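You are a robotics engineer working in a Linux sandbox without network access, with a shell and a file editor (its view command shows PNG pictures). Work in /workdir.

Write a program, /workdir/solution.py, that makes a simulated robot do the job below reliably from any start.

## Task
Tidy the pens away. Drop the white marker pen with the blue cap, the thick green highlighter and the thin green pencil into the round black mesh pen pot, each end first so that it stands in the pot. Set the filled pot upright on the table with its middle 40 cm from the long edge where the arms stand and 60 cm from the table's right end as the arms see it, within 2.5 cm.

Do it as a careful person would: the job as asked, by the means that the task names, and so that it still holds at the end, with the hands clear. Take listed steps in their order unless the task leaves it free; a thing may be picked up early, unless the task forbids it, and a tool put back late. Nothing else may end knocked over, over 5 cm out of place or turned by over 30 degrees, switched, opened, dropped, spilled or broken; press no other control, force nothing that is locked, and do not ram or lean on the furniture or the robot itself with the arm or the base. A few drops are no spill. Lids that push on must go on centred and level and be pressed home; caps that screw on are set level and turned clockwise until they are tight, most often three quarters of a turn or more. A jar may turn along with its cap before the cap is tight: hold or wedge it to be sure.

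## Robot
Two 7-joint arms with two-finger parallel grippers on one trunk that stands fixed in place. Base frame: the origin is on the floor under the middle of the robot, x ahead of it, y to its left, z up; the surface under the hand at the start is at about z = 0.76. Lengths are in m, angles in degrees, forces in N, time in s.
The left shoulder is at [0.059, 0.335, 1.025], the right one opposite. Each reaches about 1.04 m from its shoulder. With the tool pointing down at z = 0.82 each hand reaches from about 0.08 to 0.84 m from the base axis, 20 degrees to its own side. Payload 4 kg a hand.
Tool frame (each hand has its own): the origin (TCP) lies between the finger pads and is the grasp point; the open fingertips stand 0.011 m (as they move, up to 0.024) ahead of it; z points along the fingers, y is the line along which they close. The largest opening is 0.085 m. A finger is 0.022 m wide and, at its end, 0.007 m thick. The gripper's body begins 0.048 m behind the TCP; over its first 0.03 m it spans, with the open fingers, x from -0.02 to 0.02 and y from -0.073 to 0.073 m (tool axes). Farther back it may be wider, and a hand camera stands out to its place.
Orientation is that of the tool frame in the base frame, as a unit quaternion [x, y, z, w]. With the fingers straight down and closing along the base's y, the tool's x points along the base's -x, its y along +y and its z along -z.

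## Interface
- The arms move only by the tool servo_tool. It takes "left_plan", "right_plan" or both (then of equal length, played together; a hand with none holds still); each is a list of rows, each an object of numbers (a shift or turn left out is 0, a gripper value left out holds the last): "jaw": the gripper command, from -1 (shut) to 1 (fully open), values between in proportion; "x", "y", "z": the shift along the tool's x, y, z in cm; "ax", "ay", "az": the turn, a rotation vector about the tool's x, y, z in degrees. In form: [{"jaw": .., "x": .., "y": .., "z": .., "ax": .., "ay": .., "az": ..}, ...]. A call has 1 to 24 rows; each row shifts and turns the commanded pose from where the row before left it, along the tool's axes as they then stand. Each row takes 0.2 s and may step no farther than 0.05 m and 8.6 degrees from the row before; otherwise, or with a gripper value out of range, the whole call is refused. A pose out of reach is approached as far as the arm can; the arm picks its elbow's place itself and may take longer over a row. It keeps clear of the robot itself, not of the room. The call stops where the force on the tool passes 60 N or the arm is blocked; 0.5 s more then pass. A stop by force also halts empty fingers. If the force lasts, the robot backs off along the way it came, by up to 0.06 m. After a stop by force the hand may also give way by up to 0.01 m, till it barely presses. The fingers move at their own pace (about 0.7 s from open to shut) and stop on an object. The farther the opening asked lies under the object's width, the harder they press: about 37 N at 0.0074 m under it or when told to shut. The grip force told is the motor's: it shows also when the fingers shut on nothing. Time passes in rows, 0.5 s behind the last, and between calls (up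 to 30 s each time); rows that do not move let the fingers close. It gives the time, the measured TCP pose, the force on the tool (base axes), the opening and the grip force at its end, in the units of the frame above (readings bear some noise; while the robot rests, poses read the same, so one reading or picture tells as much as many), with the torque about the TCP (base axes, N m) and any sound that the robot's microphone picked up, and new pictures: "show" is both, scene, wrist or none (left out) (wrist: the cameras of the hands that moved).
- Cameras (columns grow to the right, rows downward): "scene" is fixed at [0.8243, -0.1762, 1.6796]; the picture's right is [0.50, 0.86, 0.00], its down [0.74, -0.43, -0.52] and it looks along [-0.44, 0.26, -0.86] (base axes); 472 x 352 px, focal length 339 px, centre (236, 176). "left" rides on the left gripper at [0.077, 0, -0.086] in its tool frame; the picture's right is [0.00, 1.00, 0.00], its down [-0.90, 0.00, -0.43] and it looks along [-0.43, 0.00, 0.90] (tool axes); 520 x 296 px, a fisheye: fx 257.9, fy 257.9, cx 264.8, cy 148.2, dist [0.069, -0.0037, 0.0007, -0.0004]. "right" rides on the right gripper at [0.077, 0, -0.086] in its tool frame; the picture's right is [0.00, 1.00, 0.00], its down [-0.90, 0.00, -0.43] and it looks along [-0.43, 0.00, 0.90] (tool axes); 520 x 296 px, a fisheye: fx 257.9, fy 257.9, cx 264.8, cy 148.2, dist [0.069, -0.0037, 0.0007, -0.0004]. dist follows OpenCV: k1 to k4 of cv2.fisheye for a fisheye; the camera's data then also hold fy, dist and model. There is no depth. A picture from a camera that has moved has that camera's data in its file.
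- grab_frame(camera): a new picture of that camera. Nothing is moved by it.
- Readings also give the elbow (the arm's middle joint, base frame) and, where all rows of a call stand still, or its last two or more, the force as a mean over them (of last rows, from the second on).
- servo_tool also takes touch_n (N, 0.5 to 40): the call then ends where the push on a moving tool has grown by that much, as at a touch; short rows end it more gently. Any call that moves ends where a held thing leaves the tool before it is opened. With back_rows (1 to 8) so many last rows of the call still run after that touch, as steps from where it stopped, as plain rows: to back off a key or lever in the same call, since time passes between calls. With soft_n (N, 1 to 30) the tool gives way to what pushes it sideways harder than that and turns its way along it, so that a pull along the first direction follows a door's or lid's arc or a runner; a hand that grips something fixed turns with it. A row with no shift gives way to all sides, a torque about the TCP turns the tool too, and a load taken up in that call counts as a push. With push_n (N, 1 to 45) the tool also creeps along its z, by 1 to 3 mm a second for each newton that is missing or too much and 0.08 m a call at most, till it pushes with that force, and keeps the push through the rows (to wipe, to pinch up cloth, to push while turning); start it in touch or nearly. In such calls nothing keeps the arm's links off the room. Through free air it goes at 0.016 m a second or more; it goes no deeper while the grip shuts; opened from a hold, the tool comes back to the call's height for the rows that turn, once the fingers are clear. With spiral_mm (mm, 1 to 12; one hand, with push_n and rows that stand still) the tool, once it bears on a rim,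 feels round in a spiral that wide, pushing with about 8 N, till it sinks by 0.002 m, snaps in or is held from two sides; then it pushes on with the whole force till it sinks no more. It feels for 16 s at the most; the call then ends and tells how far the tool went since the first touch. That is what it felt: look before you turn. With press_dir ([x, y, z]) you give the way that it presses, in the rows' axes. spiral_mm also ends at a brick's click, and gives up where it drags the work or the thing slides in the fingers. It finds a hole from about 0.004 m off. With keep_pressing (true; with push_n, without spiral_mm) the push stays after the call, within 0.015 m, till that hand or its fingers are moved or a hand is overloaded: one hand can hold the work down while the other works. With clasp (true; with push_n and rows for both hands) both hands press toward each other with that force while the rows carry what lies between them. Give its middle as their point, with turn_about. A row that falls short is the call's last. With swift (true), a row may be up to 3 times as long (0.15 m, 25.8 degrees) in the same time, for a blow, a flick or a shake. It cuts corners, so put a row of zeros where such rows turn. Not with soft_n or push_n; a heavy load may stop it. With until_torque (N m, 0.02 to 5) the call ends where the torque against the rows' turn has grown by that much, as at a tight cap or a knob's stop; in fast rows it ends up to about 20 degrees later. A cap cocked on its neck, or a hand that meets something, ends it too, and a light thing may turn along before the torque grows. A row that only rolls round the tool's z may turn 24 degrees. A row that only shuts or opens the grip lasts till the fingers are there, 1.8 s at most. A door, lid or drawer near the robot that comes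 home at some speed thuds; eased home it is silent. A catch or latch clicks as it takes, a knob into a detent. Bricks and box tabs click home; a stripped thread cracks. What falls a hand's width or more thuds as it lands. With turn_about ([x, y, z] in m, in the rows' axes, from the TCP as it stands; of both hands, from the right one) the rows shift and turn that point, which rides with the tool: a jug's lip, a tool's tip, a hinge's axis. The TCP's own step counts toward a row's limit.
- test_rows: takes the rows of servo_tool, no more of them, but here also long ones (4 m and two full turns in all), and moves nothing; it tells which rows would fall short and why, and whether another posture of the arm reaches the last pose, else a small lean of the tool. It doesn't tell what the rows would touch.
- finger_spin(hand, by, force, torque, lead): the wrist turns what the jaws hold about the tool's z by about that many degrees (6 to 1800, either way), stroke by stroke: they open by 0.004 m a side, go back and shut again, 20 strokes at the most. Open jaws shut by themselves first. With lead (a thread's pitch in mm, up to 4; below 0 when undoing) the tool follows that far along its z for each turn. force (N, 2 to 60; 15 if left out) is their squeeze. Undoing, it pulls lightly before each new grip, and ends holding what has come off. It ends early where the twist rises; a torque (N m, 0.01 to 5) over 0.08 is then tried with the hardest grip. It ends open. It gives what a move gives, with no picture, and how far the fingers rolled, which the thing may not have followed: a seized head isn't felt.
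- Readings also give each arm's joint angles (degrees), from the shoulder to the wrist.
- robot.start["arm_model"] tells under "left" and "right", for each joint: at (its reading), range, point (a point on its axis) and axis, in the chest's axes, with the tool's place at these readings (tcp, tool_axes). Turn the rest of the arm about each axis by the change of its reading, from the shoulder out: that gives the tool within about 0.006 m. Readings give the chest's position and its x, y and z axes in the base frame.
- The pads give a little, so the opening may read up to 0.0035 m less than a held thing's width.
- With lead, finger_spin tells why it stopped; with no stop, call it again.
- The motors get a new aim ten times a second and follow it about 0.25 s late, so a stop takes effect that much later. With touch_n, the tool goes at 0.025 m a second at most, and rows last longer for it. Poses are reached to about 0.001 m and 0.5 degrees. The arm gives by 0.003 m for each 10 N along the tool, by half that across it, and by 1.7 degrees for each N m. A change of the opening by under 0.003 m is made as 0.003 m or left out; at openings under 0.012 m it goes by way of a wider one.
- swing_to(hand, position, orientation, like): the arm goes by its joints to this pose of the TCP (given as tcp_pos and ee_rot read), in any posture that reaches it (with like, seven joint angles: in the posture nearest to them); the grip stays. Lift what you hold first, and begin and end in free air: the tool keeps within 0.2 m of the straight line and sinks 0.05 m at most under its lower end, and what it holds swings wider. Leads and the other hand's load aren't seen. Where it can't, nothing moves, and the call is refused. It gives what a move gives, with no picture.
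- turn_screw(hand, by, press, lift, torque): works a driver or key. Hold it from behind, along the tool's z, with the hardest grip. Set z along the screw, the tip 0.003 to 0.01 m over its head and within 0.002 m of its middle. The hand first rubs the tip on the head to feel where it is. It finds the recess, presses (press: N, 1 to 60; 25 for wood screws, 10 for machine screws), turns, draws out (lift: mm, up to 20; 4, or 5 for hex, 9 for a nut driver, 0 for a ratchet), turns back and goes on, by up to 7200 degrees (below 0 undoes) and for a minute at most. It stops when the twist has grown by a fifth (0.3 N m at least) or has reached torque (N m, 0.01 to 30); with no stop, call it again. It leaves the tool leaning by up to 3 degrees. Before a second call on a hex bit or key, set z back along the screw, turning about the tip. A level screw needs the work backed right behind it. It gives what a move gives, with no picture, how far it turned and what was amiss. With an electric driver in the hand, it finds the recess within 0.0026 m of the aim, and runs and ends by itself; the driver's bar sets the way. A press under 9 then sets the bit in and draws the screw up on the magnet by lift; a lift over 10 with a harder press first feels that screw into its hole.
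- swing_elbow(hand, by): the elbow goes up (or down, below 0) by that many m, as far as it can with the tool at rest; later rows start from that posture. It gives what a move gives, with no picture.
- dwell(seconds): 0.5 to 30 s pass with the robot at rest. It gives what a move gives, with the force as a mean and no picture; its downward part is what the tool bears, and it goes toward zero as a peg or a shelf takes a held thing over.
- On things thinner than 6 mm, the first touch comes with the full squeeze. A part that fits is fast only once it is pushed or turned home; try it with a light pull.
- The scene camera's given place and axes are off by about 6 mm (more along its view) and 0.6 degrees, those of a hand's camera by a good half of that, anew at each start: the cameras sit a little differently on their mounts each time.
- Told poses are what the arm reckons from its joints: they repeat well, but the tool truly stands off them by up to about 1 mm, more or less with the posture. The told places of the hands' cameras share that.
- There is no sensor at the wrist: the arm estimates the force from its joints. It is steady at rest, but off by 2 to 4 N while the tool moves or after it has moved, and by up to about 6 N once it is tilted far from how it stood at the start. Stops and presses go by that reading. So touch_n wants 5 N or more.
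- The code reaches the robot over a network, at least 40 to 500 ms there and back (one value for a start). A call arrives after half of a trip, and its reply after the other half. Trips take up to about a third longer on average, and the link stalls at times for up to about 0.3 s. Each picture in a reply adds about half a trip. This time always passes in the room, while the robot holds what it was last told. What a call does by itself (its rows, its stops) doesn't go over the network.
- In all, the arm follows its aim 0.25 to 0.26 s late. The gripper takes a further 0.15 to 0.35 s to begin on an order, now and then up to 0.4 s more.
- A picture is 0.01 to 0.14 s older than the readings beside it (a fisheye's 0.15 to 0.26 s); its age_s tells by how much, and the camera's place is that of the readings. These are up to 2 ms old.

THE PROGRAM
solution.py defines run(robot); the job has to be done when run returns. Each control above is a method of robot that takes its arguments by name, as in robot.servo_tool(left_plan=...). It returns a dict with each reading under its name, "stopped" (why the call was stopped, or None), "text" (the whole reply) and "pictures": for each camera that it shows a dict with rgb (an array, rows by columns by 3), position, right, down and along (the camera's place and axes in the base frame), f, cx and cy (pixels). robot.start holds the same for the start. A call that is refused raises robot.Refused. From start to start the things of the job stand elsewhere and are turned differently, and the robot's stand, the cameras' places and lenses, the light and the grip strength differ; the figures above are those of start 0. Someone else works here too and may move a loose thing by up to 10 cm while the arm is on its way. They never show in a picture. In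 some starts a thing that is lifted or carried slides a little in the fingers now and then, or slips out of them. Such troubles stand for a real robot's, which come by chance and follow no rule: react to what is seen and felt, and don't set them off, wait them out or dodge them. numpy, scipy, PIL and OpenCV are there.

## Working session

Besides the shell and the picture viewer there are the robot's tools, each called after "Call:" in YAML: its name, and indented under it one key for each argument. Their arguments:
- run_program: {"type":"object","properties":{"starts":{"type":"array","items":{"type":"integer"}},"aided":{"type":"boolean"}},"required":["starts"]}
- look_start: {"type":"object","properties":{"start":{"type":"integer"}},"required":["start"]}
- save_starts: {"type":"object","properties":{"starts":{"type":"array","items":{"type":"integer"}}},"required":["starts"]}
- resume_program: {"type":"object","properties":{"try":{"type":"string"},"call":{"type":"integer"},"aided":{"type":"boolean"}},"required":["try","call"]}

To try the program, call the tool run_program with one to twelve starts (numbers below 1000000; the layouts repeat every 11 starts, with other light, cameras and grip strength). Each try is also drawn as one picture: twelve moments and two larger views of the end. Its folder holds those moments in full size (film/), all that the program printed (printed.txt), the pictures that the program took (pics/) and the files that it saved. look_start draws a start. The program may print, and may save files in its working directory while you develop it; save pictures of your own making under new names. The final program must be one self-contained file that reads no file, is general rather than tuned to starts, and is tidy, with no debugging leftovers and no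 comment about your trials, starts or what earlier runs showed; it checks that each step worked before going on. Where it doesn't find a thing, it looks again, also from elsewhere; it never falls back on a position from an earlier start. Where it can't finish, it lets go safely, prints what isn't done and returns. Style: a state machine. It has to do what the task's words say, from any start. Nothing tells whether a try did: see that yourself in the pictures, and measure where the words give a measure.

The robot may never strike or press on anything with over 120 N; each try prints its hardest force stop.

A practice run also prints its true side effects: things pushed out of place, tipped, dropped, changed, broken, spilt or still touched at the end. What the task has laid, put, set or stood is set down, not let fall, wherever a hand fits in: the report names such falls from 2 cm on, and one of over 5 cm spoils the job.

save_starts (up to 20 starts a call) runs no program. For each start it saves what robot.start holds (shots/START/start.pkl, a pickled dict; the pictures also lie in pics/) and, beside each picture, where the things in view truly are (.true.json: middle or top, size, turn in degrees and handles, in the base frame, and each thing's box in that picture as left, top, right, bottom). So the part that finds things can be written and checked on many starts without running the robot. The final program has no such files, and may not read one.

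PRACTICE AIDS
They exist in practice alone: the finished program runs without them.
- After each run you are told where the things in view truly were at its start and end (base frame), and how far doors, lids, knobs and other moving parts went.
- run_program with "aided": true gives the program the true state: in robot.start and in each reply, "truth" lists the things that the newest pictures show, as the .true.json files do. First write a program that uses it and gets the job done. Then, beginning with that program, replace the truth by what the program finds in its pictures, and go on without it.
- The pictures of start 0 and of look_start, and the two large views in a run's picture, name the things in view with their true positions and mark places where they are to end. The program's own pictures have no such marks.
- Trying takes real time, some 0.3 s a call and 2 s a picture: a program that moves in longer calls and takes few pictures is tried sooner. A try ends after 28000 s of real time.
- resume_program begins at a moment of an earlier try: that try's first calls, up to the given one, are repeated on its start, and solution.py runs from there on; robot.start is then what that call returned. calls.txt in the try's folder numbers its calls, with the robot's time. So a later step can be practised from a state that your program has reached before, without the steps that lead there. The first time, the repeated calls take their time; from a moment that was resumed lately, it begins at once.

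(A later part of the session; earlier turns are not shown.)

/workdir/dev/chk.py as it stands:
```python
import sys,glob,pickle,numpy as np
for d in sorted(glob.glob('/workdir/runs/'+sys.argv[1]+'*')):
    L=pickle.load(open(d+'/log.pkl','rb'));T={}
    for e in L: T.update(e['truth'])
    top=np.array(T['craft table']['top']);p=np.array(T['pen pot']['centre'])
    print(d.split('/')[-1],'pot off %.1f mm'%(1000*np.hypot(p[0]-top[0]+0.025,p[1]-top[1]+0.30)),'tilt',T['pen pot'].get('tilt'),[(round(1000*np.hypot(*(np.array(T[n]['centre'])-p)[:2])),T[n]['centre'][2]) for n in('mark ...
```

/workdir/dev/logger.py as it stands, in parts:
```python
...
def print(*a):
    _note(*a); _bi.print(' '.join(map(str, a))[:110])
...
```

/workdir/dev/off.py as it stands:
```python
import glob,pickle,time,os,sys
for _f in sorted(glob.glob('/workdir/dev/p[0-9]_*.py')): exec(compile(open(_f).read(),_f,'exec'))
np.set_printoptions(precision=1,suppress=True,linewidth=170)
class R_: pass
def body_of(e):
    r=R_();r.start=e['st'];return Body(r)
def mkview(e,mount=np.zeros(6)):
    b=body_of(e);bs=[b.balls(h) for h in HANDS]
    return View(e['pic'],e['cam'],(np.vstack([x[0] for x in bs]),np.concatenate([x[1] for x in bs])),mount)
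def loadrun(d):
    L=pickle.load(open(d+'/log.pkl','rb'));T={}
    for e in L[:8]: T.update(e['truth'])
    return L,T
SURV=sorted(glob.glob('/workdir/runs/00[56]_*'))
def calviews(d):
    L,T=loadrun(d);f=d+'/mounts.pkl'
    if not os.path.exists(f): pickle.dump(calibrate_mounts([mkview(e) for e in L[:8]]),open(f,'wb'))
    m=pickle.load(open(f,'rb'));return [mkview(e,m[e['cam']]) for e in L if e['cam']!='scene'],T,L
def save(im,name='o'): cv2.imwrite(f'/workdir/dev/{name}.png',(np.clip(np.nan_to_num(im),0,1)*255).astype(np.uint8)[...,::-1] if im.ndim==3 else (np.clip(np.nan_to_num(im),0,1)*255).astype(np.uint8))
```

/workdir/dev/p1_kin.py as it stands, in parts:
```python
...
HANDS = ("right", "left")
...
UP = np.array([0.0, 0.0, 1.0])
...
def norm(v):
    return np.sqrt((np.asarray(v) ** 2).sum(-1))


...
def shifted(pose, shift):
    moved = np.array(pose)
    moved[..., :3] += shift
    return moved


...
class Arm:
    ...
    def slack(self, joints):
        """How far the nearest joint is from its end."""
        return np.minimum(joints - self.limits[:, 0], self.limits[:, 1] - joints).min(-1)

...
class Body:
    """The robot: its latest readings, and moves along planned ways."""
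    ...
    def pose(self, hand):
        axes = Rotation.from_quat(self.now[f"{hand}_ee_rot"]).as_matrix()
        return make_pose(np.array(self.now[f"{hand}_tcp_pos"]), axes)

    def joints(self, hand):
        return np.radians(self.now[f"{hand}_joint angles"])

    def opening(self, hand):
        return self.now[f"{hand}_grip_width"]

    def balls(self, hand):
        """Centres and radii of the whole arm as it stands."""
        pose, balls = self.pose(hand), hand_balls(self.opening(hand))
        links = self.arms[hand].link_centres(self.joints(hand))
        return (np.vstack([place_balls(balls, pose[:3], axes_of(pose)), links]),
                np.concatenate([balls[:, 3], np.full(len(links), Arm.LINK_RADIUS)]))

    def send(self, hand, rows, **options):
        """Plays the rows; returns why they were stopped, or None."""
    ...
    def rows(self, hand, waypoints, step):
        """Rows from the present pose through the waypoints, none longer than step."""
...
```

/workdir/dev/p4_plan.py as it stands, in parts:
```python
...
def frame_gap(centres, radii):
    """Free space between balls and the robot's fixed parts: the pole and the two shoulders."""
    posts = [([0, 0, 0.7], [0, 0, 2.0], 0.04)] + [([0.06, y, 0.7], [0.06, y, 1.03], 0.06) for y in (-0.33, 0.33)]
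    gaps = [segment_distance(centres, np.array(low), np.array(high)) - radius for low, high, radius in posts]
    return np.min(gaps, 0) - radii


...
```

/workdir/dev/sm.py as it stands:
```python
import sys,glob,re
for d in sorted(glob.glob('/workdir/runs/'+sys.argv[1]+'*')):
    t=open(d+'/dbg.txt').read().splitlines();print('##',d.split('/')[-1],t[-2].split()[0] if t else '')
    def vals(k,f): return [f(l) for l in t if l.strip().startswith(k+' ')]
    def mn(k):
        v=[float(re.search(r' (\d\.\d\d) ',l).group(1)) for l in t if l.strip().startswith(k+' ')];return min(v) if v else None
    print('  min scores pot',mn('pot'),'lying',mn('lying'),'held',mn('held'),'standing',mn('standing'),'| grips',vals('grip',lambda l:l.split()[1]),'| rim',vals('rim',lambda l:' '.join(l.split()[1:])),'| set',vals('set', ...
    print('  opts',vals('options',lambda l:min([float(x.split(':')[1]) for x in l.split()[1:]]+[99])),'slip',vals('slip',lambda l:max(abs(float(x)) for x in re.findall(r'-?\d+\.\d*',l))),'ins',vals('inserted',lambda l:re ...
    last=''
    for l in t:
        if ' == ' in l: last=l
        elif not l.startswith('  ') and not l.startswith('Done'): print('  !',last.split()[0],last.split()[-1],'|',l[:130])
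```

```bash
cd /workdir/dev; timeout 300 python chk.py 015; python sm.py 015 | grep -v "held thing left" | cut -c1-250 | sed 's/| grips.*| rim/| rim/'; grep -B6 "no way found" ../runs/015_*/dbg.txt | grep "==\|no way\|  pot" | cut -c9-90; grep -B12 -A6 "choose_step: it found" ../runs/015_start21/dbg.txt | grep "==\|found"
```

```text
015_start18 pot off 1.0 mm tilt 0 [(20, 0.831), (25, 0.825), (15, 0.835)]
015_start19 pot off 2.8 mm tilt 0 [(19, 0.831), (23, 0.825), (17, 0.836)]
015_start20 pot off 0.0 mm tilt 0 [(9, 0.826), (13, 0.822), (17, 0.836)]
015_start21 pot off 2.0 mm tilt 0 [(11, 0.826), (14, 0.823), (18, 0.836)]
015_start22 pot off 2.2 mm tilt 0 [(21, 0.831), (13, 0.821), (18, 0.836)]
015_start23 pot off 1.4 mm tilt 0 [(17, 0.829), (11, 0.82), (21, 0.838)]
015_start24 pot off 2.2 mm tilt 0 [(21, 0.831), (20, 0.825), (19, 0.836)]
015_start25 pot off 2.8 mm tilt 0 [(24, 0.832), (17, 0.825), (16, 0.836)]
## 015_start18 418
  min scores pot 0.59 lying 0.81 held 0.56 standing 0.67 | rim ['right 0 2.57 2.57 3.38'] | set ['-0.1']
  opts [2.2, 7.8, 4.2] slip [0.9, 0.6, 3.9] ins ['-0.3', '1.2', '-0.4'] down ['0.3', '-0.4', '0.5']
  ! 267 pencil | inspect_pot: no way found for the right hand
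## 015_start19 326
  min scores pot 0.7 lying 0.79 held 0.7 standing 0.45 | rim ['right 0 0.89 0.89 2.19'] | set ['0.0']
  opts [2.7, 3.4, 6.7] slip [0.2, 2.8, 3.8] ins ['-0.2', '-0.', '0.7'] down ['-0.2', '0.1', '0.8']
## 015_start20 448
  min scores pot 0.59 lying 0.88 held 0.51 standing 0.59 | rim ['right -50 1.36 1.01 1.84'] | set ['0.1']
  opts [2.1, 4.1, 4.7, 5.5] slip [2.2, 1.8, 4.4, 1.9] ins ['0.1', '0.1', '0.7'] down ['-0.2', '0.', '0.4']
  ! 138 highlighter | The highlighter has moved.
  ! 201 highlighter | inspect_pot: no way found for the left hand
## 015_start21 657
  min scores pot 0.5 lying 0.27 held 0.65 standing 0.6 | rim ['right 0 1.18 0.62 1.78'] | set ['0.1']
  opts [2.6, 3.3, 3.5, 3.8, 4.0, 4.4] slip [1.7, 0.8, 2.6] ins ['-0.3', '0.2', '0.9'] down ['0.7', '0.1', '0.1', '0.7', '0.6']
  ! 62 marker | grasp_pen: the marker is no longer where it was
  ! 254 marker | choose_step: it found no way there; nothing moved
  ! 257 marker | survey: it found no way there; nothing moved
## 015_start22 356
  min scores pot 0.59 lying 0.81 held 0.56 standing 0.53 | rim ['right 0 2.48 2.13 3.08'] | set ['13.7']
  opts [1.9, 5.3, 4.5] slip [0.3, 1.8, 1.3] ins ['0.7', '0.', '-1.'] down ['0.7', '0.', '0.8']
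## 015_start23 433
  min scores pot 0.53 lying 0.5 held 0.63 standing 0.48 | rim ['left 0 3.55 3.55 4.11'] | set ['0.2']
  opts [2.9, 3.8, 4.2, 3.6] slip [0.6, 0.5, 5.6] ins ['-0.3', '-0.1', '0.6'] down ['-0.2', '-0.3', '0.8']
  ! 137 highlighter | grasp_pen: the highlighter is no longer where it was
## 015_start24 357
  min scores pot 0.69 lying 0.88 held 0.67 standing 0.48 | rim ['left 50 1.13 0.79 1.82'] | set ['0.3']
  opts [2.0, 3.9, 4.7] slip [1.0, 0.9, 0.8] ins ['-0.9', '0.2', '1.7'] down ['-0.4', '-0.4', '1.2']
## 015_start25 1009
  min scores pot 0.52 lying 0.79 held 0.61 standing 0.44 | rim ['right -50 3.36 3.01 4.02'] | set ['0.2']
  opts [2.0, 7.3, 5.6, 5.8, 4.6, 5.2, 5.8, 4.4] slip [1.6, 1.0, 1.7] ins ['-0.5', '-0.8', '-0.2'] down ['0.2', '-0.6', '0.8', '0.9', '0.8', '0.9', '0.6', '0.9']
  ! 782 pencil | inspect_pot: no way found for the right hand
  ! 838 pencil | inspect_pot: no way found for the right hand
015_start18/dbg.txt-   pot 0.80 [ 0.438 -0.055] err [-1.  -3.5]
015_start18/dbg.txt-267 == inspect_pot pencil
015_start18/dbg.txt:inspect_pot: no way found for the right hand
015_start20/dbg.txt-   pot 0.62 [ 0.379 -0.043] err [-1.4  0.1]
015_start20/dbg.txt-201 == inspect_pot highlighter
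015_start20/dbg.txt-   pot 0.77 [ 0.381 -0.044] err [ 1.3 -1.4]
015_start20/dbg.txt:inspect_pot: no way found for the left hand
015_start25/dbg.txt-   pot 0.65 [ 0.427 -0.302] err [ 0.8 -0.9]
015_start25/dbg.txt-782 == inspect_pot pencil
015_start25/dbg.txt:inspect_pot: no way found for the right hand
015_start25/dbg.txt-782 == recover pencil
015_start25/dbg.txt-784 == survey pencil
015_start25/dbg.txt-   pot 0.72 [ 0.427 -0.303] err [ 0.5 -2.1]
015_start25/dbg.txt-838 == inspect_pot pencil
015_start25/dbg.txt-   pot 0.81 [ 0.426 -0.302] err [-0.1 -1.2]
015_start25/dbg.txt-   pot 0.68 [ 0.425 -0.301] err [-0.6  0. ]
015_start25/dbg.txt:inspect_pot: no way found for the right hand
232 == insert_pen marker
244 == inspect_pot marker
254 == choose_step marker
choose_step: it found no way there; nothing moved
256 == recover marker
257 == survey marker
survey: it found no way there; nothing moved
257 == recover marker
258 == survey marker
```

```bash
cd /workdir/dev && sed -n '/== carry_pot/,+5p' ../runs/015_start22/dbg.txt | cut -c1-120; grep -n "25[0-9]\.. s\|26[0-9]\.. s" ../runs/015_start21/calls.txt | cut -c1-100; cat > t16.py <<'E'
exec(open('off.py').read())
def state(d,t,tag):
    L,T=loadrun('/workdir/runs/'+d)
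    es=[e for e in L if float(e['tag'].split()[-1])<=t];k=len(es)
    g=[e for e in L if e['tag'].startswith(tag) and abs(float(e['tag'].split()[-1])-t)<14]
    return g[-1],[e['tag'] for e in g]
for d,t,tag in [('015_start20',205,'inspect'),('015_start25',845,'inspect'),('015_start25',772,'insert'),('015_start18',258,'insert'),('015_start21',250,'inspect')]:
    e,tags=state(d,t,tag);b=body_of(e);print(d,tags)
    (c1,r1),(c2,r2)=b.balls('right'),b.balls('left')
    print('   apart %.3f'%(norm(c1[:,None]-c2)-r1[:,None]-r2).min())
    for h in HANDS:
        c,r=b.balls(h);print('  ',h,1000*b.pose(h)[:3],np.degrees(b.pose(h)[3:]),np.degrees(b.joints(h)),'slack %.2f frame %.3f'%(b.arms[h].slack(b.joints(h)),frame_gap(c[:-7],r[:-7]).min()))
E
timeout 200 python t16.py
```

```text
319 == carry_pot 
   [stopped 336.8] stopped in row 5 (right hand): the force on the tool changed by as much as was asked; the commanded p
   [stopped 338.3] stopped in row 4 (right hand): the force on the tool changed by as much as was asked; the commanded p
   set 13.7 [0.9, -3.5, 0.8]
342 == inspect_pot 
   pot 0.71 [ 0.624 -0.05 ] err [2.  0.9]
127:127 250.0 s servo_tool
128:128 250.2 s grab_frame
129:129 253.5 s servo_tool
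130:130 253.6 s grab_frame
131:131 255.5 s servo_tool
132:132 256.6 s servo_tool
133:133 257.3 s servo_tool
134:134 258.4 s servo_tool
135:135 261.9 s swing_to
136:136 263.1 s servo_tool
015_start20 ['inspect_pot r 203']
   apart 0.031
   right [ 424.8 -112.9 1009.5] [ 22.4  12.9 167. ] [  5.1  22.4 -11.   91.7 -21.6  74.1 -21.1] slack 0.75 frame 0.309
   left [ 299.1  -84.3 1016.9] [ 24.8 -44.9  30.5] [84.3 37.5 -4.5 80.8 46.6 91.7 49.3] slack 0.44 frame 0.102
015_start25 ['inspect_pot r 843', 'inspect_pot l 849']
   apart 0.004
   right [ 435.8 -219.7 1010.9] [-25.5   4.6 -53.3] [ 16.9  26.7 -21.8  86.5  26.4  89.4  83.3] slack 0.48 frame 0.270
   left [ 297.3 -261.4  970.8] [-16.6 -44.9  52.6] [ 65.1  43.7 -38.9  86.9  81.6  71.2  -6.4] slack 0.80 frame 0.025
015_start25 ['insert_pen l 772', 'insert_pen r 772', 'insert_pen r 778']
   apart 0.040
   right [ 385.4 -402.4 1091.6] [ 22.7 -13.3 107.3] [-24.9   1.7  12.3 102.4 -26.8  80.5 -29.8] slack 0.64 frame 0.214
   left [ 380.6 -290.3  887.5] [-12.2 -46.4 -14.7] [78.6 50.8 -2.6 78.  66.1 50.  70. ] slack 1.17 frame 0.041
015_start18 ['insert_pen l 256', 'insert_pen r 256', 'insert_pen r 262']
   apart 0.074
   right [ 439.4 -207.3 1056.8] [ 40.5  -2.  126.1] [ -9.4  13.2   3.4 103.6 -42.   76.  -25.8] slack 0.72 frame 0.262
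   left [427.6 -91.4 892.3] [ 28.  -50.4  30.3] [70.6 54.2 -9.3 79.7 62.4 82.5 41.8] slack 0.60 frame 0.068
015_start21 ['inspect_pot r 245', 'inspect_pot l 250', 'inspect_pot r 254']
   apart 0.004
   right [ 356.9 -166.7 1010.6] [25.9 -4.4 33.3] [  12.2    0.3    6.6  119.8  -30.8   56.6 -135.7] slack 0.44 frame 0.157
   left [ 302.3  -86.4 1014.7] [ -0.  -22.4  -0.2] [ 38.6  29.1 -53.2  91.   47.2  75.8  77.8] slack 0.72 frame 0.111
```

```bash
cd /workdir/dev && awk '$2>315 && $2<345' ../runs/015_start22/calls.txt | tr '\n' ';'; cat p1_kin.py > ../solution.py; cat >> ../solution.py <<'E'

def run(robot):
    b = Body(robot); h = 'right'
    def rep(tag):
        r = robot.grab_frame(camera='scene'); t = [(x['centre'], x.get('tilt')) for x in r.get('truth') or [] if x['name'] == 'pen pot']
        print(tag, np.round(b.pose(h)[:3] * 1000, 1), b.now[h + '_contact_force'], b.opening(h), t)
    rep('start'); z0 = b.pose(h)[2]; goal = shifted(b.pose(h), -0.014 * UP)
    for k in range(5):
        s = b.send(h, b.rows(h, goal, 0.002), touch_n=6.0); rep(str(s)[:20])
        if not s: break
E
sed -i 's/chest, axes = np.array(self.now\["chest position"\]).*/return/' ../solution.py
```

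```text
138 316.9 s servo_tool;139 318.6 s servo_tool;140 320.1 s servo_tool;141 325.9 s swing_to;142 331.5 s servo_tool;143 335.2 s servo_tool;144 336.8 s servo_tool;145 338.3 s servo_tool;146 339.8 s servo_tool;147 342.2 s servo_tool;
```

```bash
cd /workdir && ls dev runs | head -120 && cat solution.py | tail -40 && wc -l dev/p*.py
```

```text
dev:
base.py
build.sh
c1.py
c2.py
c3.py
c4.py
c5.py
chk.py
e1.py
e2.py
ed.py
final.py
final.sh
g1.py
geo.py
held.pkl
inject.py
k0.py
k1.py
logger.py
m0.png
m1.png
m2.png
mont.py
mv.py
new.txt
o.png
o1.py
off.py
old.txt
p1_kin.py
p2_view.py
p3_find.py
p3_old.txt
p4_plan.py
p5_job.py
show.py
sm.py
t1.py
t10.py
t11.py
t12.py
t13.py
t14.py
t15.py
t16.py
t2.py
t3.py
t4.py
t5.py
t6.py
t7.py
t8.py
t9.py
tab.py

runs:
002_start2
003_start1
004_start1
005_start14
005_start3
006_start0
006_start1
006_start10
006_start2
006_start4
006_start5
006_start6
006_start7
006_start8
006_start9
007_start0
008_start0
009_start1
009_start2
009_start3
010_start2
010_start3
010_start4
010_start5
011_start10
011_start6
011_start7
011_start8
011_start9
012_start11
012_start12
012_start13
012_start15
012_start16
012_start6
013_start13
013_start17
014_start0
014_start4
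014_start5
015_start18
015_start19
015_start20
015_start21
015_start22
015_start23
015_start24
015_start25
        stopped = self.send(hand, self.rows(hand, waypoints, step) + [{}])
        miss = self.pose(hand) - waypoints[-1]
        if stopped or norm(miss[:3]) > 0.008 or norm(miss[3:5]) + abs(wrapped(miss[5])) > 0.06:
            raise Halted(f"{hand} hand: {stopped or 'the move fell short'}")

    def near(self, hand, pose):
        """The pose with its yaw wound nearest to the hand's."""
        yaw = self.pose(hand)[5]
        return np.append(pose[:5], yaw + wrapped(pose[5] - yaw))

    def move(self, hand, pose, step=0.04):
        self.follow(hand, self.near(hand, pose), step)

    def feel_to(self, hand, pose, step, touches=2):
        """Moves slowly toward the pose till so many touches; friction in the joints can feign a single one."""
        for _ in range(touches):
            if not self.send(hand, self.rows(hand, self.near(hand, pose), step), touch_n=6.0):
                break

    def swing(self, hand, joints):
        position, axes = self.arms[hand].forward(joints)[:2]
        reply = self.robot.swing_to(hand=hand, position=position.tolist(), like=np.degrees(joints).tolist(),
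                                    orientation=Rotation.from_matrix(axes).as_quat().tolist())
        self.now.update(reply)
        if reply["stopped"]:
            raise Halted(f"{hand} hand: {reply['stopped']}")

    def grip(self, hand, opening):
        jaw = float(np.clip(2 * opening / MAX_OPENING - 1, -1, 1))
        self.send(hand, [{"jaw": jaw}, {}])

def run(robot):
    b = Body(robot); h = 'right'
    def rep(tag):
        r = robot.grab_frame(camera='scene'); t = [(x['centre'], x.get('tilt')) for x in r.get('truth') or [] if x['name'] == 'pen pot']
        print(tag, np.round(b.pose(h)[:3] * 1000, 1), b.now[h + '_contact_force'], b.opening(h), t)
    rep('start'); z0 = b.pose(h)[2]; goal = shifted(b.pose(h), -0.014 * UP)
    for k in range(5):
        s = b.send(h, b.rows(h, goal, 0.002), touch_n=6.0); rep(str(s)[:20])
        if not s: break
  283 dev/p1_kin.py
  141 dev/p2_view.py
  320 dev/p3_find.py
  318 dev/p4_plan.py
  401 dev/p5_job.py
 1463 total
```

```bash
cd /workdir && cat dev/p1_kin.py dev/p2_view.py
```

```text
"""Drop three pens into the pen pot, then set the pot on its spot on the table.

Everything is found with the two hand cameras. One hand works while the other watches the pot.
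Lengths are in metres and angles in radians, unless a name or a comment says otherwise.
"""
from collections import Counter
from dataclasses import dataclass
from itertools import cycle

import cv2
import numpy as np
from scipy.spatial.transform import Rotation

TABLE_Z = 0.76
GOAL_FROM_EDGE, GOAL_FROM_END = 0.40, 0.60
POT_RADIUS, POT_INNER, POT_HEIGHT, POT_FLOOR = 0.040, 0.037, 0.098, 0.005
MAX_OPENING = 0.085
FINGERTIP, HALF_PAD = 0.024, 0.011
CAMERA_AT, CAMERA_PITCH = np.array([0.077, 0.0, -0.086]), np.radians(25.5)
HANDS = ("right", "left")
OTHER = {"right": "left", "left": "right"}
SIDE = {"right": -1.0, "left": 1.0}
UP = np.array([0.0, 0.0, 1.0])
FINGERS_DOWN = np.diag([-1.0, 1.0, -1.0])


# ---------------------------------------------------------------- geometry

def norm(v):
    return np.sqrt((np.asarray(v) ** 2).sum(-1))


def unit(v):
    return np.asarray(v, float) / (norm(v)[..., None] + 1e-12)


def level(azimuth):
    """Horizontal unit vectors."""
    return np.stack([np.cos(azimuth), np.sin(azimuth), np.zeros_like(azimuth)], -1)


def at_height(xy, z):
    xy = np.asarray(xy, float)[..., :2]
    return np.concatenate([xy, np.broadcast_to(z, xy.shape[:-1])[..., None]], -1)


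def turn(rotvec):
    """Rotation matrices of rotation vectors."""
    rotvec = np.array(rotvec, float)
    return Rotation.from_rotvec(rotvec.reshape(-1, 3)).as_matrix().reshape(rotvec.shape[:-1] + (3, 3))


def apply(matrix, v):
    return (matrix @ np.asarray(v, float)[..., None])[..., 0]


def transposed(matrix):
    return np.swapaxes(matrix, -1, -2)


def wrapped(angle):
    return (angle + np.pi) % (2 * np.pi) - np.pi


def circle(step_degrees):
    """Angles all the way round."""
    return np.radians(np.arange(0, 360, step_degrees))


def combinations(*values):
    """Every combination of the values, as one flat array for each argument."""
    return [grid.ravel() for grid in np.meshgrid(*values, indexing="ij")]


def segment_distance(points, a, b):
    share = np.clip(((points - a) * (b - a)).sum(-1) / ((b - a) ** 2).sum(-1), 0, 1)
    return norm(points - a - share[..., None] * (b - a))


# A pose is [x, y, z, tilt about x, tilt about y, yaw]. Blending two poses keeps the fingers pointing
# downward, and the yaw can be wound either way round the dead zone of the last joint.

def axes_of(pose):
    return turn(pose[..., 3:] * [1, 1, 0]) @ turn(pose[..., 3:] * [0, 0, 1]) @ FINGERS_DOWN


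def make_pose(position, axes):
    fingers = axes[..., 2]
    hinge = np.cross(-UP, fingers)
    tilt = unit(hinge) * np.arctan2(norm(hinge), -fingers[..., 2])[..., None]
    rest = turn(-tilt) @ axes @ FINGERS_DOWN
    yaw = np.arctan2(rest[..., 1, 0], rest[..., 0, 0])
    return np.concatenate([position, tilt[..., :2], yaw[..., None]], -1)


def facing(yaw, pitch):
    """Tool axes with the camera facing along yaw and the fingers swung toward it by pitch."""
    yaw, pitch = np.asarray(yaw, float), np.asarray(pitch, float)
    return turn(yaw[..., None] * UP) @ turn(pitch[..., None] * [0, -1, 0]) @ FINGERS_DOWN


def shifted(pose, shift):
    moved = np.array(pose)
    moved[..., :3] += shift
    return moved


def camera_pose(position, yaw, look):
    """The pose that puts the hand camera at position, looking ahead of straight down by look."""
    axes = facing(yaw, look - CAMERA_PITCH)
    return make_pose(position - apply(axes, CAMERA_AT), axes)


# ---------------------------------------------------------------- the robot's shape and joints

FINGER_BALLS = 10


def hand_balls(opening):
    """The hand as balls [x, y, z, radius] in the tool frame; the pads come first."""
    half = opening / 2
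    drop = 0.013 * (opening / MAX_OPENING) ** 2.5
    pad = [(x, half + 0.006, z - drop, 0.007) for x in (-0.005, 0.005) for z in (0.018, 0.005)]
    pad.append((0, half + 0.007, -0.009 - drop, 0.012))
    knuckles = (half + 0.020, -0.025), (0.55 * half + 0.037, -0.046)
    links = [(x, y, z - drop, 0.012) for x in (-0.005, 0.005) for y, z in knuckles]
    links += [(0, 0.5 * half + 0.013, -0.045 - drop, 0.019), (0, 0.2 * half + 0.049, -0.066, 0.018),
              (0, 0.014, -0.068, 0.024), (0, 0.020, -0.092, 0.028), (0.062, 0.028, -0.152, 0.026)]
    paired = [(x, side * y, z, r) for x, y, z, r in pad + links for side in (-1, 1)]
    single = [(-0.042, 0, -0.100, 0.029), (0.082, 0, -0.097, 0.023), (0, 0, -0.125, 0.042), (0, 0, -0.165, 0.043),
              (0, 0, -0.210, 0.045), (0, 0, -0.260, 0.048), (0, 0, -0.310, 0.052)]
    return np.array(paired + single)


def place_balls(balls, position, axes):
    """Centres in the base frame of balls that ride on the tool."""
    return position[..., None, :] + balls[:, :3] @ transposed(axes)


class Arm:
    """Kinematics of one arm, for many postures at once."""

    LINK_RADIUS = 0.055

    def __init__(self, model, chest, chest_axes):
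        self.points = np.array(model["point"]) @ chest_axes + chest
        self.axes = unit(model["axis"]) @ chest_axes
        self.tcp = np.array(model["tcp"]) @ chest_axes + chest
        self.tool = Rotation.from_matrix((np.array(model["tool_axes"]) @ chest_axes).T).as_matrix()
        self.reading = np.radians(model["at"])
        self.limits = np.radians(model["range"])
        self.limits[3, 0] = np.radians(10)  # short of the stretched elbow
        self.cross = np.array([np.cross(np.eye(3), axis) for axis in self.axes])

    def forward(self, joints):
        """Tool position and axes, and each joint's point and axis."""
        rot, shift = np.eye(3), np.zeros(joints.shape[:-1] + (3,))
        points, axes = [], []
        for j in range(7):
            angle = (joints[..., j] - self.reading[j])[..., None, None]
            points.append(rot @ self.points[j] + shift)
            rot = rot @ (np.eye(3) + np.sin(angle) * self.cross[j]
                         + (1 - np.cos(angle)) * (self.cross[j] @ self.cross[j]))
            axes.append(rot @ self.axes[j])
            shift = points[-1] - rot @ self.points[j]
        return rot @ self.tcp + shift, rot @ self.tool, np.stack(points, -2), np.stack(axes, -2)

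    def track(self, joints, paths):
        """Joint angles along paths of poses, moving least as the arm does, and each path's worst miss."""
        wanted = axes_of(paths)
        joints = np.broadcast_to(joints, (len(paths), 7))
        course, worst = [], np.zeros(len(paths))
        for step in range(paths.shape[1]):
            for _ in range(3):
                tcp, tool, points, axes = self.forward(joints)
                twist = 0.5 * np.cross(transposed(tool), transposed(wanted[:, step])).sum(1)
                error = np.hstack([paths[:, step, :3] - tcp, 0.3 * twist])
                jacobian = np.concatenate([np.cross(axes, tcp[:, None] - points), 0.3 * axes], -1)
                gram = transposed(jacobian) @ jacobian + 2e-4 * np.eye(6)
                change = (jacobian @ np.linalg.solve(gram, error[..., None]))[..., 0]
                joints = joints + np.clip(change, -0.3, 0.3)
            worst = np.maximum(worst, norm(error))
            course.append(joints)
        return np.stack(course, 1), worst

    def slack(self, joints):
        """How far the nearest joint is from its end."""
        return np.minimum(joints - self.limits[:, 0], self.limits[:, 1] - joints).min(-1)

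    def link_centres(self, joints):
        """Ball centres along the upper arm and the forearm."""
        points = self.forward(joints)[2]
        shoulder, elbow, wrist = points[..., 1, :], points[..., 3, :], points[..., 5, :]
        upper = [shoulder + share * (elbow - shoulder) for share in (0.25, 0.5, 0.75, 1.0)]
        return np.stack(upper + [elbow + share * (wrist - elbow) for share in (0.25, 0.5, 0.75)], -2)


class Halted(Exception):
    """A move was stopped or fell short, or no move could be planned."""


class Body:
    """The robot: its latest readings, and moves along planned ways."""

    def __init__(self, robot):
        self.robot = robot
        self.now = dict(robot.start)
        chest, axes = np.array(self.now["chest position"]), np.array(self.now["chest axes"])
        self.arms = {hand: Arm(self.now["arm_model"][hand], chest, axes) for hand in HANDS}

    def pose(self, hand):
        axes = Rotation.from_quat(self.now[f"{hand}_ee_rot"]).as_matrix()
        return make_pose(np.array(self.now[f"{hand}_tcp_pos"]), axes)

    def joints(self, hand):
        return np.radians(self.now[f"{hand}_joint angles"])

    def opening(self, hand):
        return self.now[f"{hand}_grip_width"]

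    def balls(self, hand):
        """Centres and radii of the whole arm as it stands."""
        pose, balls = self.pose(hand), hand_balls(self.opening(hand))
        links = self.arms[hand].link_centres(self.joints(hand))
        return (np.vstack([place_balls(balls, pose[:3], axes_of(pose)), links]),
                np.concatenate([balls[:, 3], np.full(len(links), Arm.LINK_RADIUS)]))

    def send(self, hand, rows, **options):
        """Plays the rows; returns why they were stopped, or None."""
        for first in range(0, len(rows), 24):
            reply = self.robot.servo_tool(**{f"{hand}_plan": rows[first:first + 24]}, **options)
            self.now.update(reply)
            if reply["stopped"]:
                return reply["stopped"]
        return None

    def rows(self, hand, waypoints, step):
        """Rows from the present pose through the waypoints, none longer than step."""
        poses = [self.pose(hand)]
        for waypoint in np.atleast_2d(waypoints):
            change = waypoint - poses[-1]
            angle = norm(change[3:5]) + abs(change[5])
            count = int(max(norm(change[:3]) / step, angle / min(0.14, 8 * step))) + 1
            poses += list(poses[-1] + change * np.arange(1, count + 1)[:, None] / count)
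        poses = np.array(poses)
        back = transposed(axes_of(poses[:-1]))
        shifts = 100 * apply(back, np.diff(poses[:, :3], axis=0))
        turns = Rotation.from_matrix(back @ axes_of(poses[1:])).as_rotvec(degrees=True)
        return [dict(zip(("x", "y", "z", "ax", "ay", "az"), map(float, row))) for row in np.hstack([shifts, turns])]

    def follow(self, hand, waypoints, step=0.04):
        """Moves through waypoints whose yaw is wound as planned."""
        waypoints = np.array(np.atleast_2d(waypoints))
        stopped = self.send(hand, self.rows(hand, waypoints, step) + [{}])
        miss = self.pose(hand) - waypoints[-1]
        if stopped or norm(miss[:3]) > 0.008 or norm(miss[3:5]) + abs(wrapped(miss[5])) > 0.06:
            raise Halted(f"{hand} hand: {stopped or 'the move fell short'}")

    def near(self, hand, pose):
        """The pose with its yaw wound nearest to the hand's."""
        yaw = self.pose(hand)[5]
        return np.append(pose[:5], yaw + wrapped(pose[5] - yaw))

    def move(self, hand, pose, step=0.04):
        self.follow(hand, self.near(hand, pose), step)

    def feel_to(self, hand, pose, step, touches=2):
        """Moves slowly toward the pose till so many touches; friction in the joints can feign a single one."""
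        for _ in range(touches):
            if not self.send(hand, self.rows(hand, self.near(hand, pose), step), touch_n=6.0):
                break

    def swing(self, hand, joints):
        position, axes = self.arms[hand].forward(joints)[:2]
        reply = self.robot.swing_to(hand=hand, position=position.tolist(), like=np.degrees(joints).tolist(),
                                    orientation=Rotation.from_matrix(axes).as_quat().tolist())
        self.now.update(reply)
        if reply["stopped"]:
            raise Halted(f"{hand} hand: {reply['stopped']}")

    def grip(self, hand, opening):
        jaw = float(np.clip(2 * opening / MAX_OPENING - 1, -1, 1))
        self.send(hand, [{"jaw": jaw}, {}])


# ---------------------------------------------------------------- pictures

WOOD = np.array([0.382, 0.300, 0.245], np.float32)
WHITE, GREEN, BLUE = range(3)  # channels of the "paint" map


def ramp(values, low, high):
    return np.clip((values - low) / (high - low), 0, 1)


def table_grid(x_range, y_range, step, z=TABLE_Z):
    x, y = np.meshgrid(np.arange(*x_range, step), np.arange(*y_range, step), indexing="ij")
    return np.stack([x, y, np.full_like(x, z)], -1)


class View:
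    """A hand camera's picture, balanced on the table's wood, with the robot masked out."""

    def __init__(self, picture, hand, robot_balls, mount):
        self.hand = hand
        self.told_place = np.array(picture["position"], float)
        self.told_axes = unit([picture["right"], picture["down"], picture["along"]]).T
        self.focal = np.array([picture["f"], picture["fy"]])
        self.centre = np.array([picture["cx"], picture["cy"]])
        self.lens = np.append(np.array(picture["dist"])[::-1], 1.0)
        self.set_mount(mount)
        raw = np.asarray(picture["rgb"], np.float32)
        self.shape = raw.shape[:2]
        self.maps = {"raw": raw}
        colours = self.sample("raw", table_grid((0.3, 0.8), (-0.5, 0.6), 0.01).reshape(-1, 3))
        brown = colours[(colours[:, 0] > 1.1 * colours[:, 1]) & (colours[:, 1] > 1.05 * colours[:, 2])
                        & (colours[:, 0] > 40)]
        wood = np.median(brown, axis=0) if len(brown) > 30 else 255 * WOOD
        rgb = cv2.GaussianBlur(raw * (WOOD / wood), (0, 0), 0.6)
        rgb[self.covered(*robot_balls)] = np.nan
        red, green, blue = np.moveaxis(rgb, -1, 0)
        tone = np.log((rgb + 0.02) / (WOOD + 0.02))
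        light = tone.mean(-1)
        paint = np.stack([ramp(rgb.min(-1), 0.33, 0.60),
                          ramp((green - np.maximum(red, 1.1 * blue) - 0.01) / (green + 0.1), -0.09, 0.21),
                          ramp((blue - np.maximum(red, green)) / (blue + 0.1), 0.05, 0.30)], -1)
        painted = cv2.dilate((paint.max(-1) > 0.4).astype(np.uint8), np.ones((3, 3))) > 0
        self.maps = {
            "tone": tone,
            "light": light,
            "paint": paint,
            "warm": np.where(painted, np.nan, (red - blue) / (WOOD[0] - WOOD[2])),
            "wood": (1 - ramp(norm(tone - light[..., None]), 0.16, 0.24)) * (1 - ramp(np.abs(light), 0.35, 0.55)),
        }

    def set_mount(self, mount):
        """Corrects the told camera by a shift and a turn in its own axes."""
        self.place = self.told_place + self.told_axes @ mount[:3]
        self.axes = self.told_axes @ turn(mount[3:])

    def pixels(self, points):
        local = (points - self.place) @ self.axes
        off_axis = np.hypot(local[..., 0], local[..., 1]) + 1e-9
        angle = np.arctan2(off_axis, local[..., 2])
        scale = angle * np.polyval(self.lens, np.minimum(angle, 1.6) ** 2) / off_axis
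        return self.centre + self.focal * local[..., :2] * scale[..., None]

    def covered(self, centres, radii):
        """The pixels that these balls cover."""
        covered = np.zeros(self.shape, np.uint8)
        angles = circle(22.5)[:, None]
        for centre, radius in zip(centres, radii):
            ray, reach = unit(centre - self.place), norm(centre - self.place)
            if ray @ self.axes[:, 2] > 0.3 and reach > 1.5 * radius:
                side = unit(np.cross(ray, self.axes[:, 1]))
                ring = np.cos(angles) * side + np.sin(angles) * np.cross(ray, side)
                outline = centre + (1.05 * radius + 0.003) * ring
                cv2.fillPoly(covered, [self.pixels(outline).round().astype(np.int32)], 1)
        return covered > 0

    def sample(self, name, points, behind=None):
        """A map's values at the points; NaN where they are out of sight or behind the given balls."""
        image = self.maps[name]
        if behind is not None:
            image = image.copy()
            image[self.covered(*behind)] = np.nan
        pixels = self.pixels(points).astype(np.float32).reshape(-1, 2)
        count = len(pixels)
        pixels = np.resize(pixels, (count // 1024 + 1, 1024, 2))
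        values = cv2.remap(image, pixels, None, cv2.INTER_LINEAR, borderValue=(np.nan,) * 4)
        return values.reshape((-1,) + image.shape[2:])[:count].reshape(points.shape[:-1] + image.shape[2:])

    def on_table(self, points, mount):
        """Where the rays to the given table points would meet the table with another mount."""
        rays = (points - self.place) @ self.axes @ (self.told_axes @ turn(mount[3:])).T
        place = self.told_place + self.told_axes @ mount[:3]
        return place + rays * (TABLE_Z - place[2]) / rays[..., 2:]


def blur_within(image, mask, sigma):
    weight = mask.astype(np.float32)
    total = cv2.GaussianBlur(np.where(mask, image, 0).astype(np.float32), (0, 0), sigma)
    return total / (cv2.GaussianBlur(weight, (0, 0), sigma) + 1e-6)


def calibrate_mounts(views):
    """Each hand camera's mount error, found by laying the views' wood grain over one another."""
    step = 0.002
    grid = table_grid((0.29, 0.85), (-0.55, 0.55), step)
    spread = np.tile([0.003] * 3 + [0.006] * 3, 2)
    mounts = np.zeros((2, 6))
    for sigma in (4.0, 4.0, 3.0, 2.0, 2.0, 1.3, 1.3, 1.3):
        grains, masks, flows = [], [], []
        for view in views:
            index = HANDS.index(view.hand)
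            view.set_mount(mounts[index])
            wood = (view.sample("wood", grid) > 0.5) & (norm(grid - view.place) < 0.6)
            mask = cv2.erode(wood.astype(np.uint8), np.ones((9, 9))) > 0
            light = view.sample("light", grid)
            grains.append(blur_within(light, mask, sigma) - blur_within(light, mask, 3 * sigma))
            masks.append(cv2.erode(mask.astype(np.uint8), np.ones((int(4 * sigma) | 1,) * 2)) > 0)
            coarse = grid[::2, ::2]
            flow = np.zeros(coarse.shape[:2] + (2, 12))
            for k, nudge in enumerate(1e-4 * np.eye(6)):
                flow[..., 6 * index + k] = (view.on_table(coarse, mounts[index] + nudge) - coarse)[..., :2] / 1e-4
            flows.append(flow)
        normal = np.diag(spread ** -2.0)
        pull = -normal @ mounts.ravel()
        for a in range(len(views)):
            for b in range(a):
                both = (masks[a] & masks[b])[::2, ::2]
                if both.sum() < 200:
                    continue
                slope = np.stack(np.gradient((grains[a] + grains[b]) / 2, step), -1)[::2, ::2][both]
                rows = np.einsum("ni,nij->nj", slope, flows[a][both] - flows[b][both])
                differ = (grains[a] - grains[b])[::2, ::2][both]
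                noise = 1.5 * np.median(np.abs(differ)) + 1e-4
                weight = 0.02 / (noise ** 2 + (differ / 2) ** 2)
                normal += rows.T @ (weight[:, None] * rows)
                pull += rows.T @ (weight * differ)
        mounts += np.linalg.solve(normal, pull).reshape(2, 6)
    for view in views:
        view.set_mount(mounts[HANDS.index(view.hand)])
    return dict(zip(HANDS, mounts))
```

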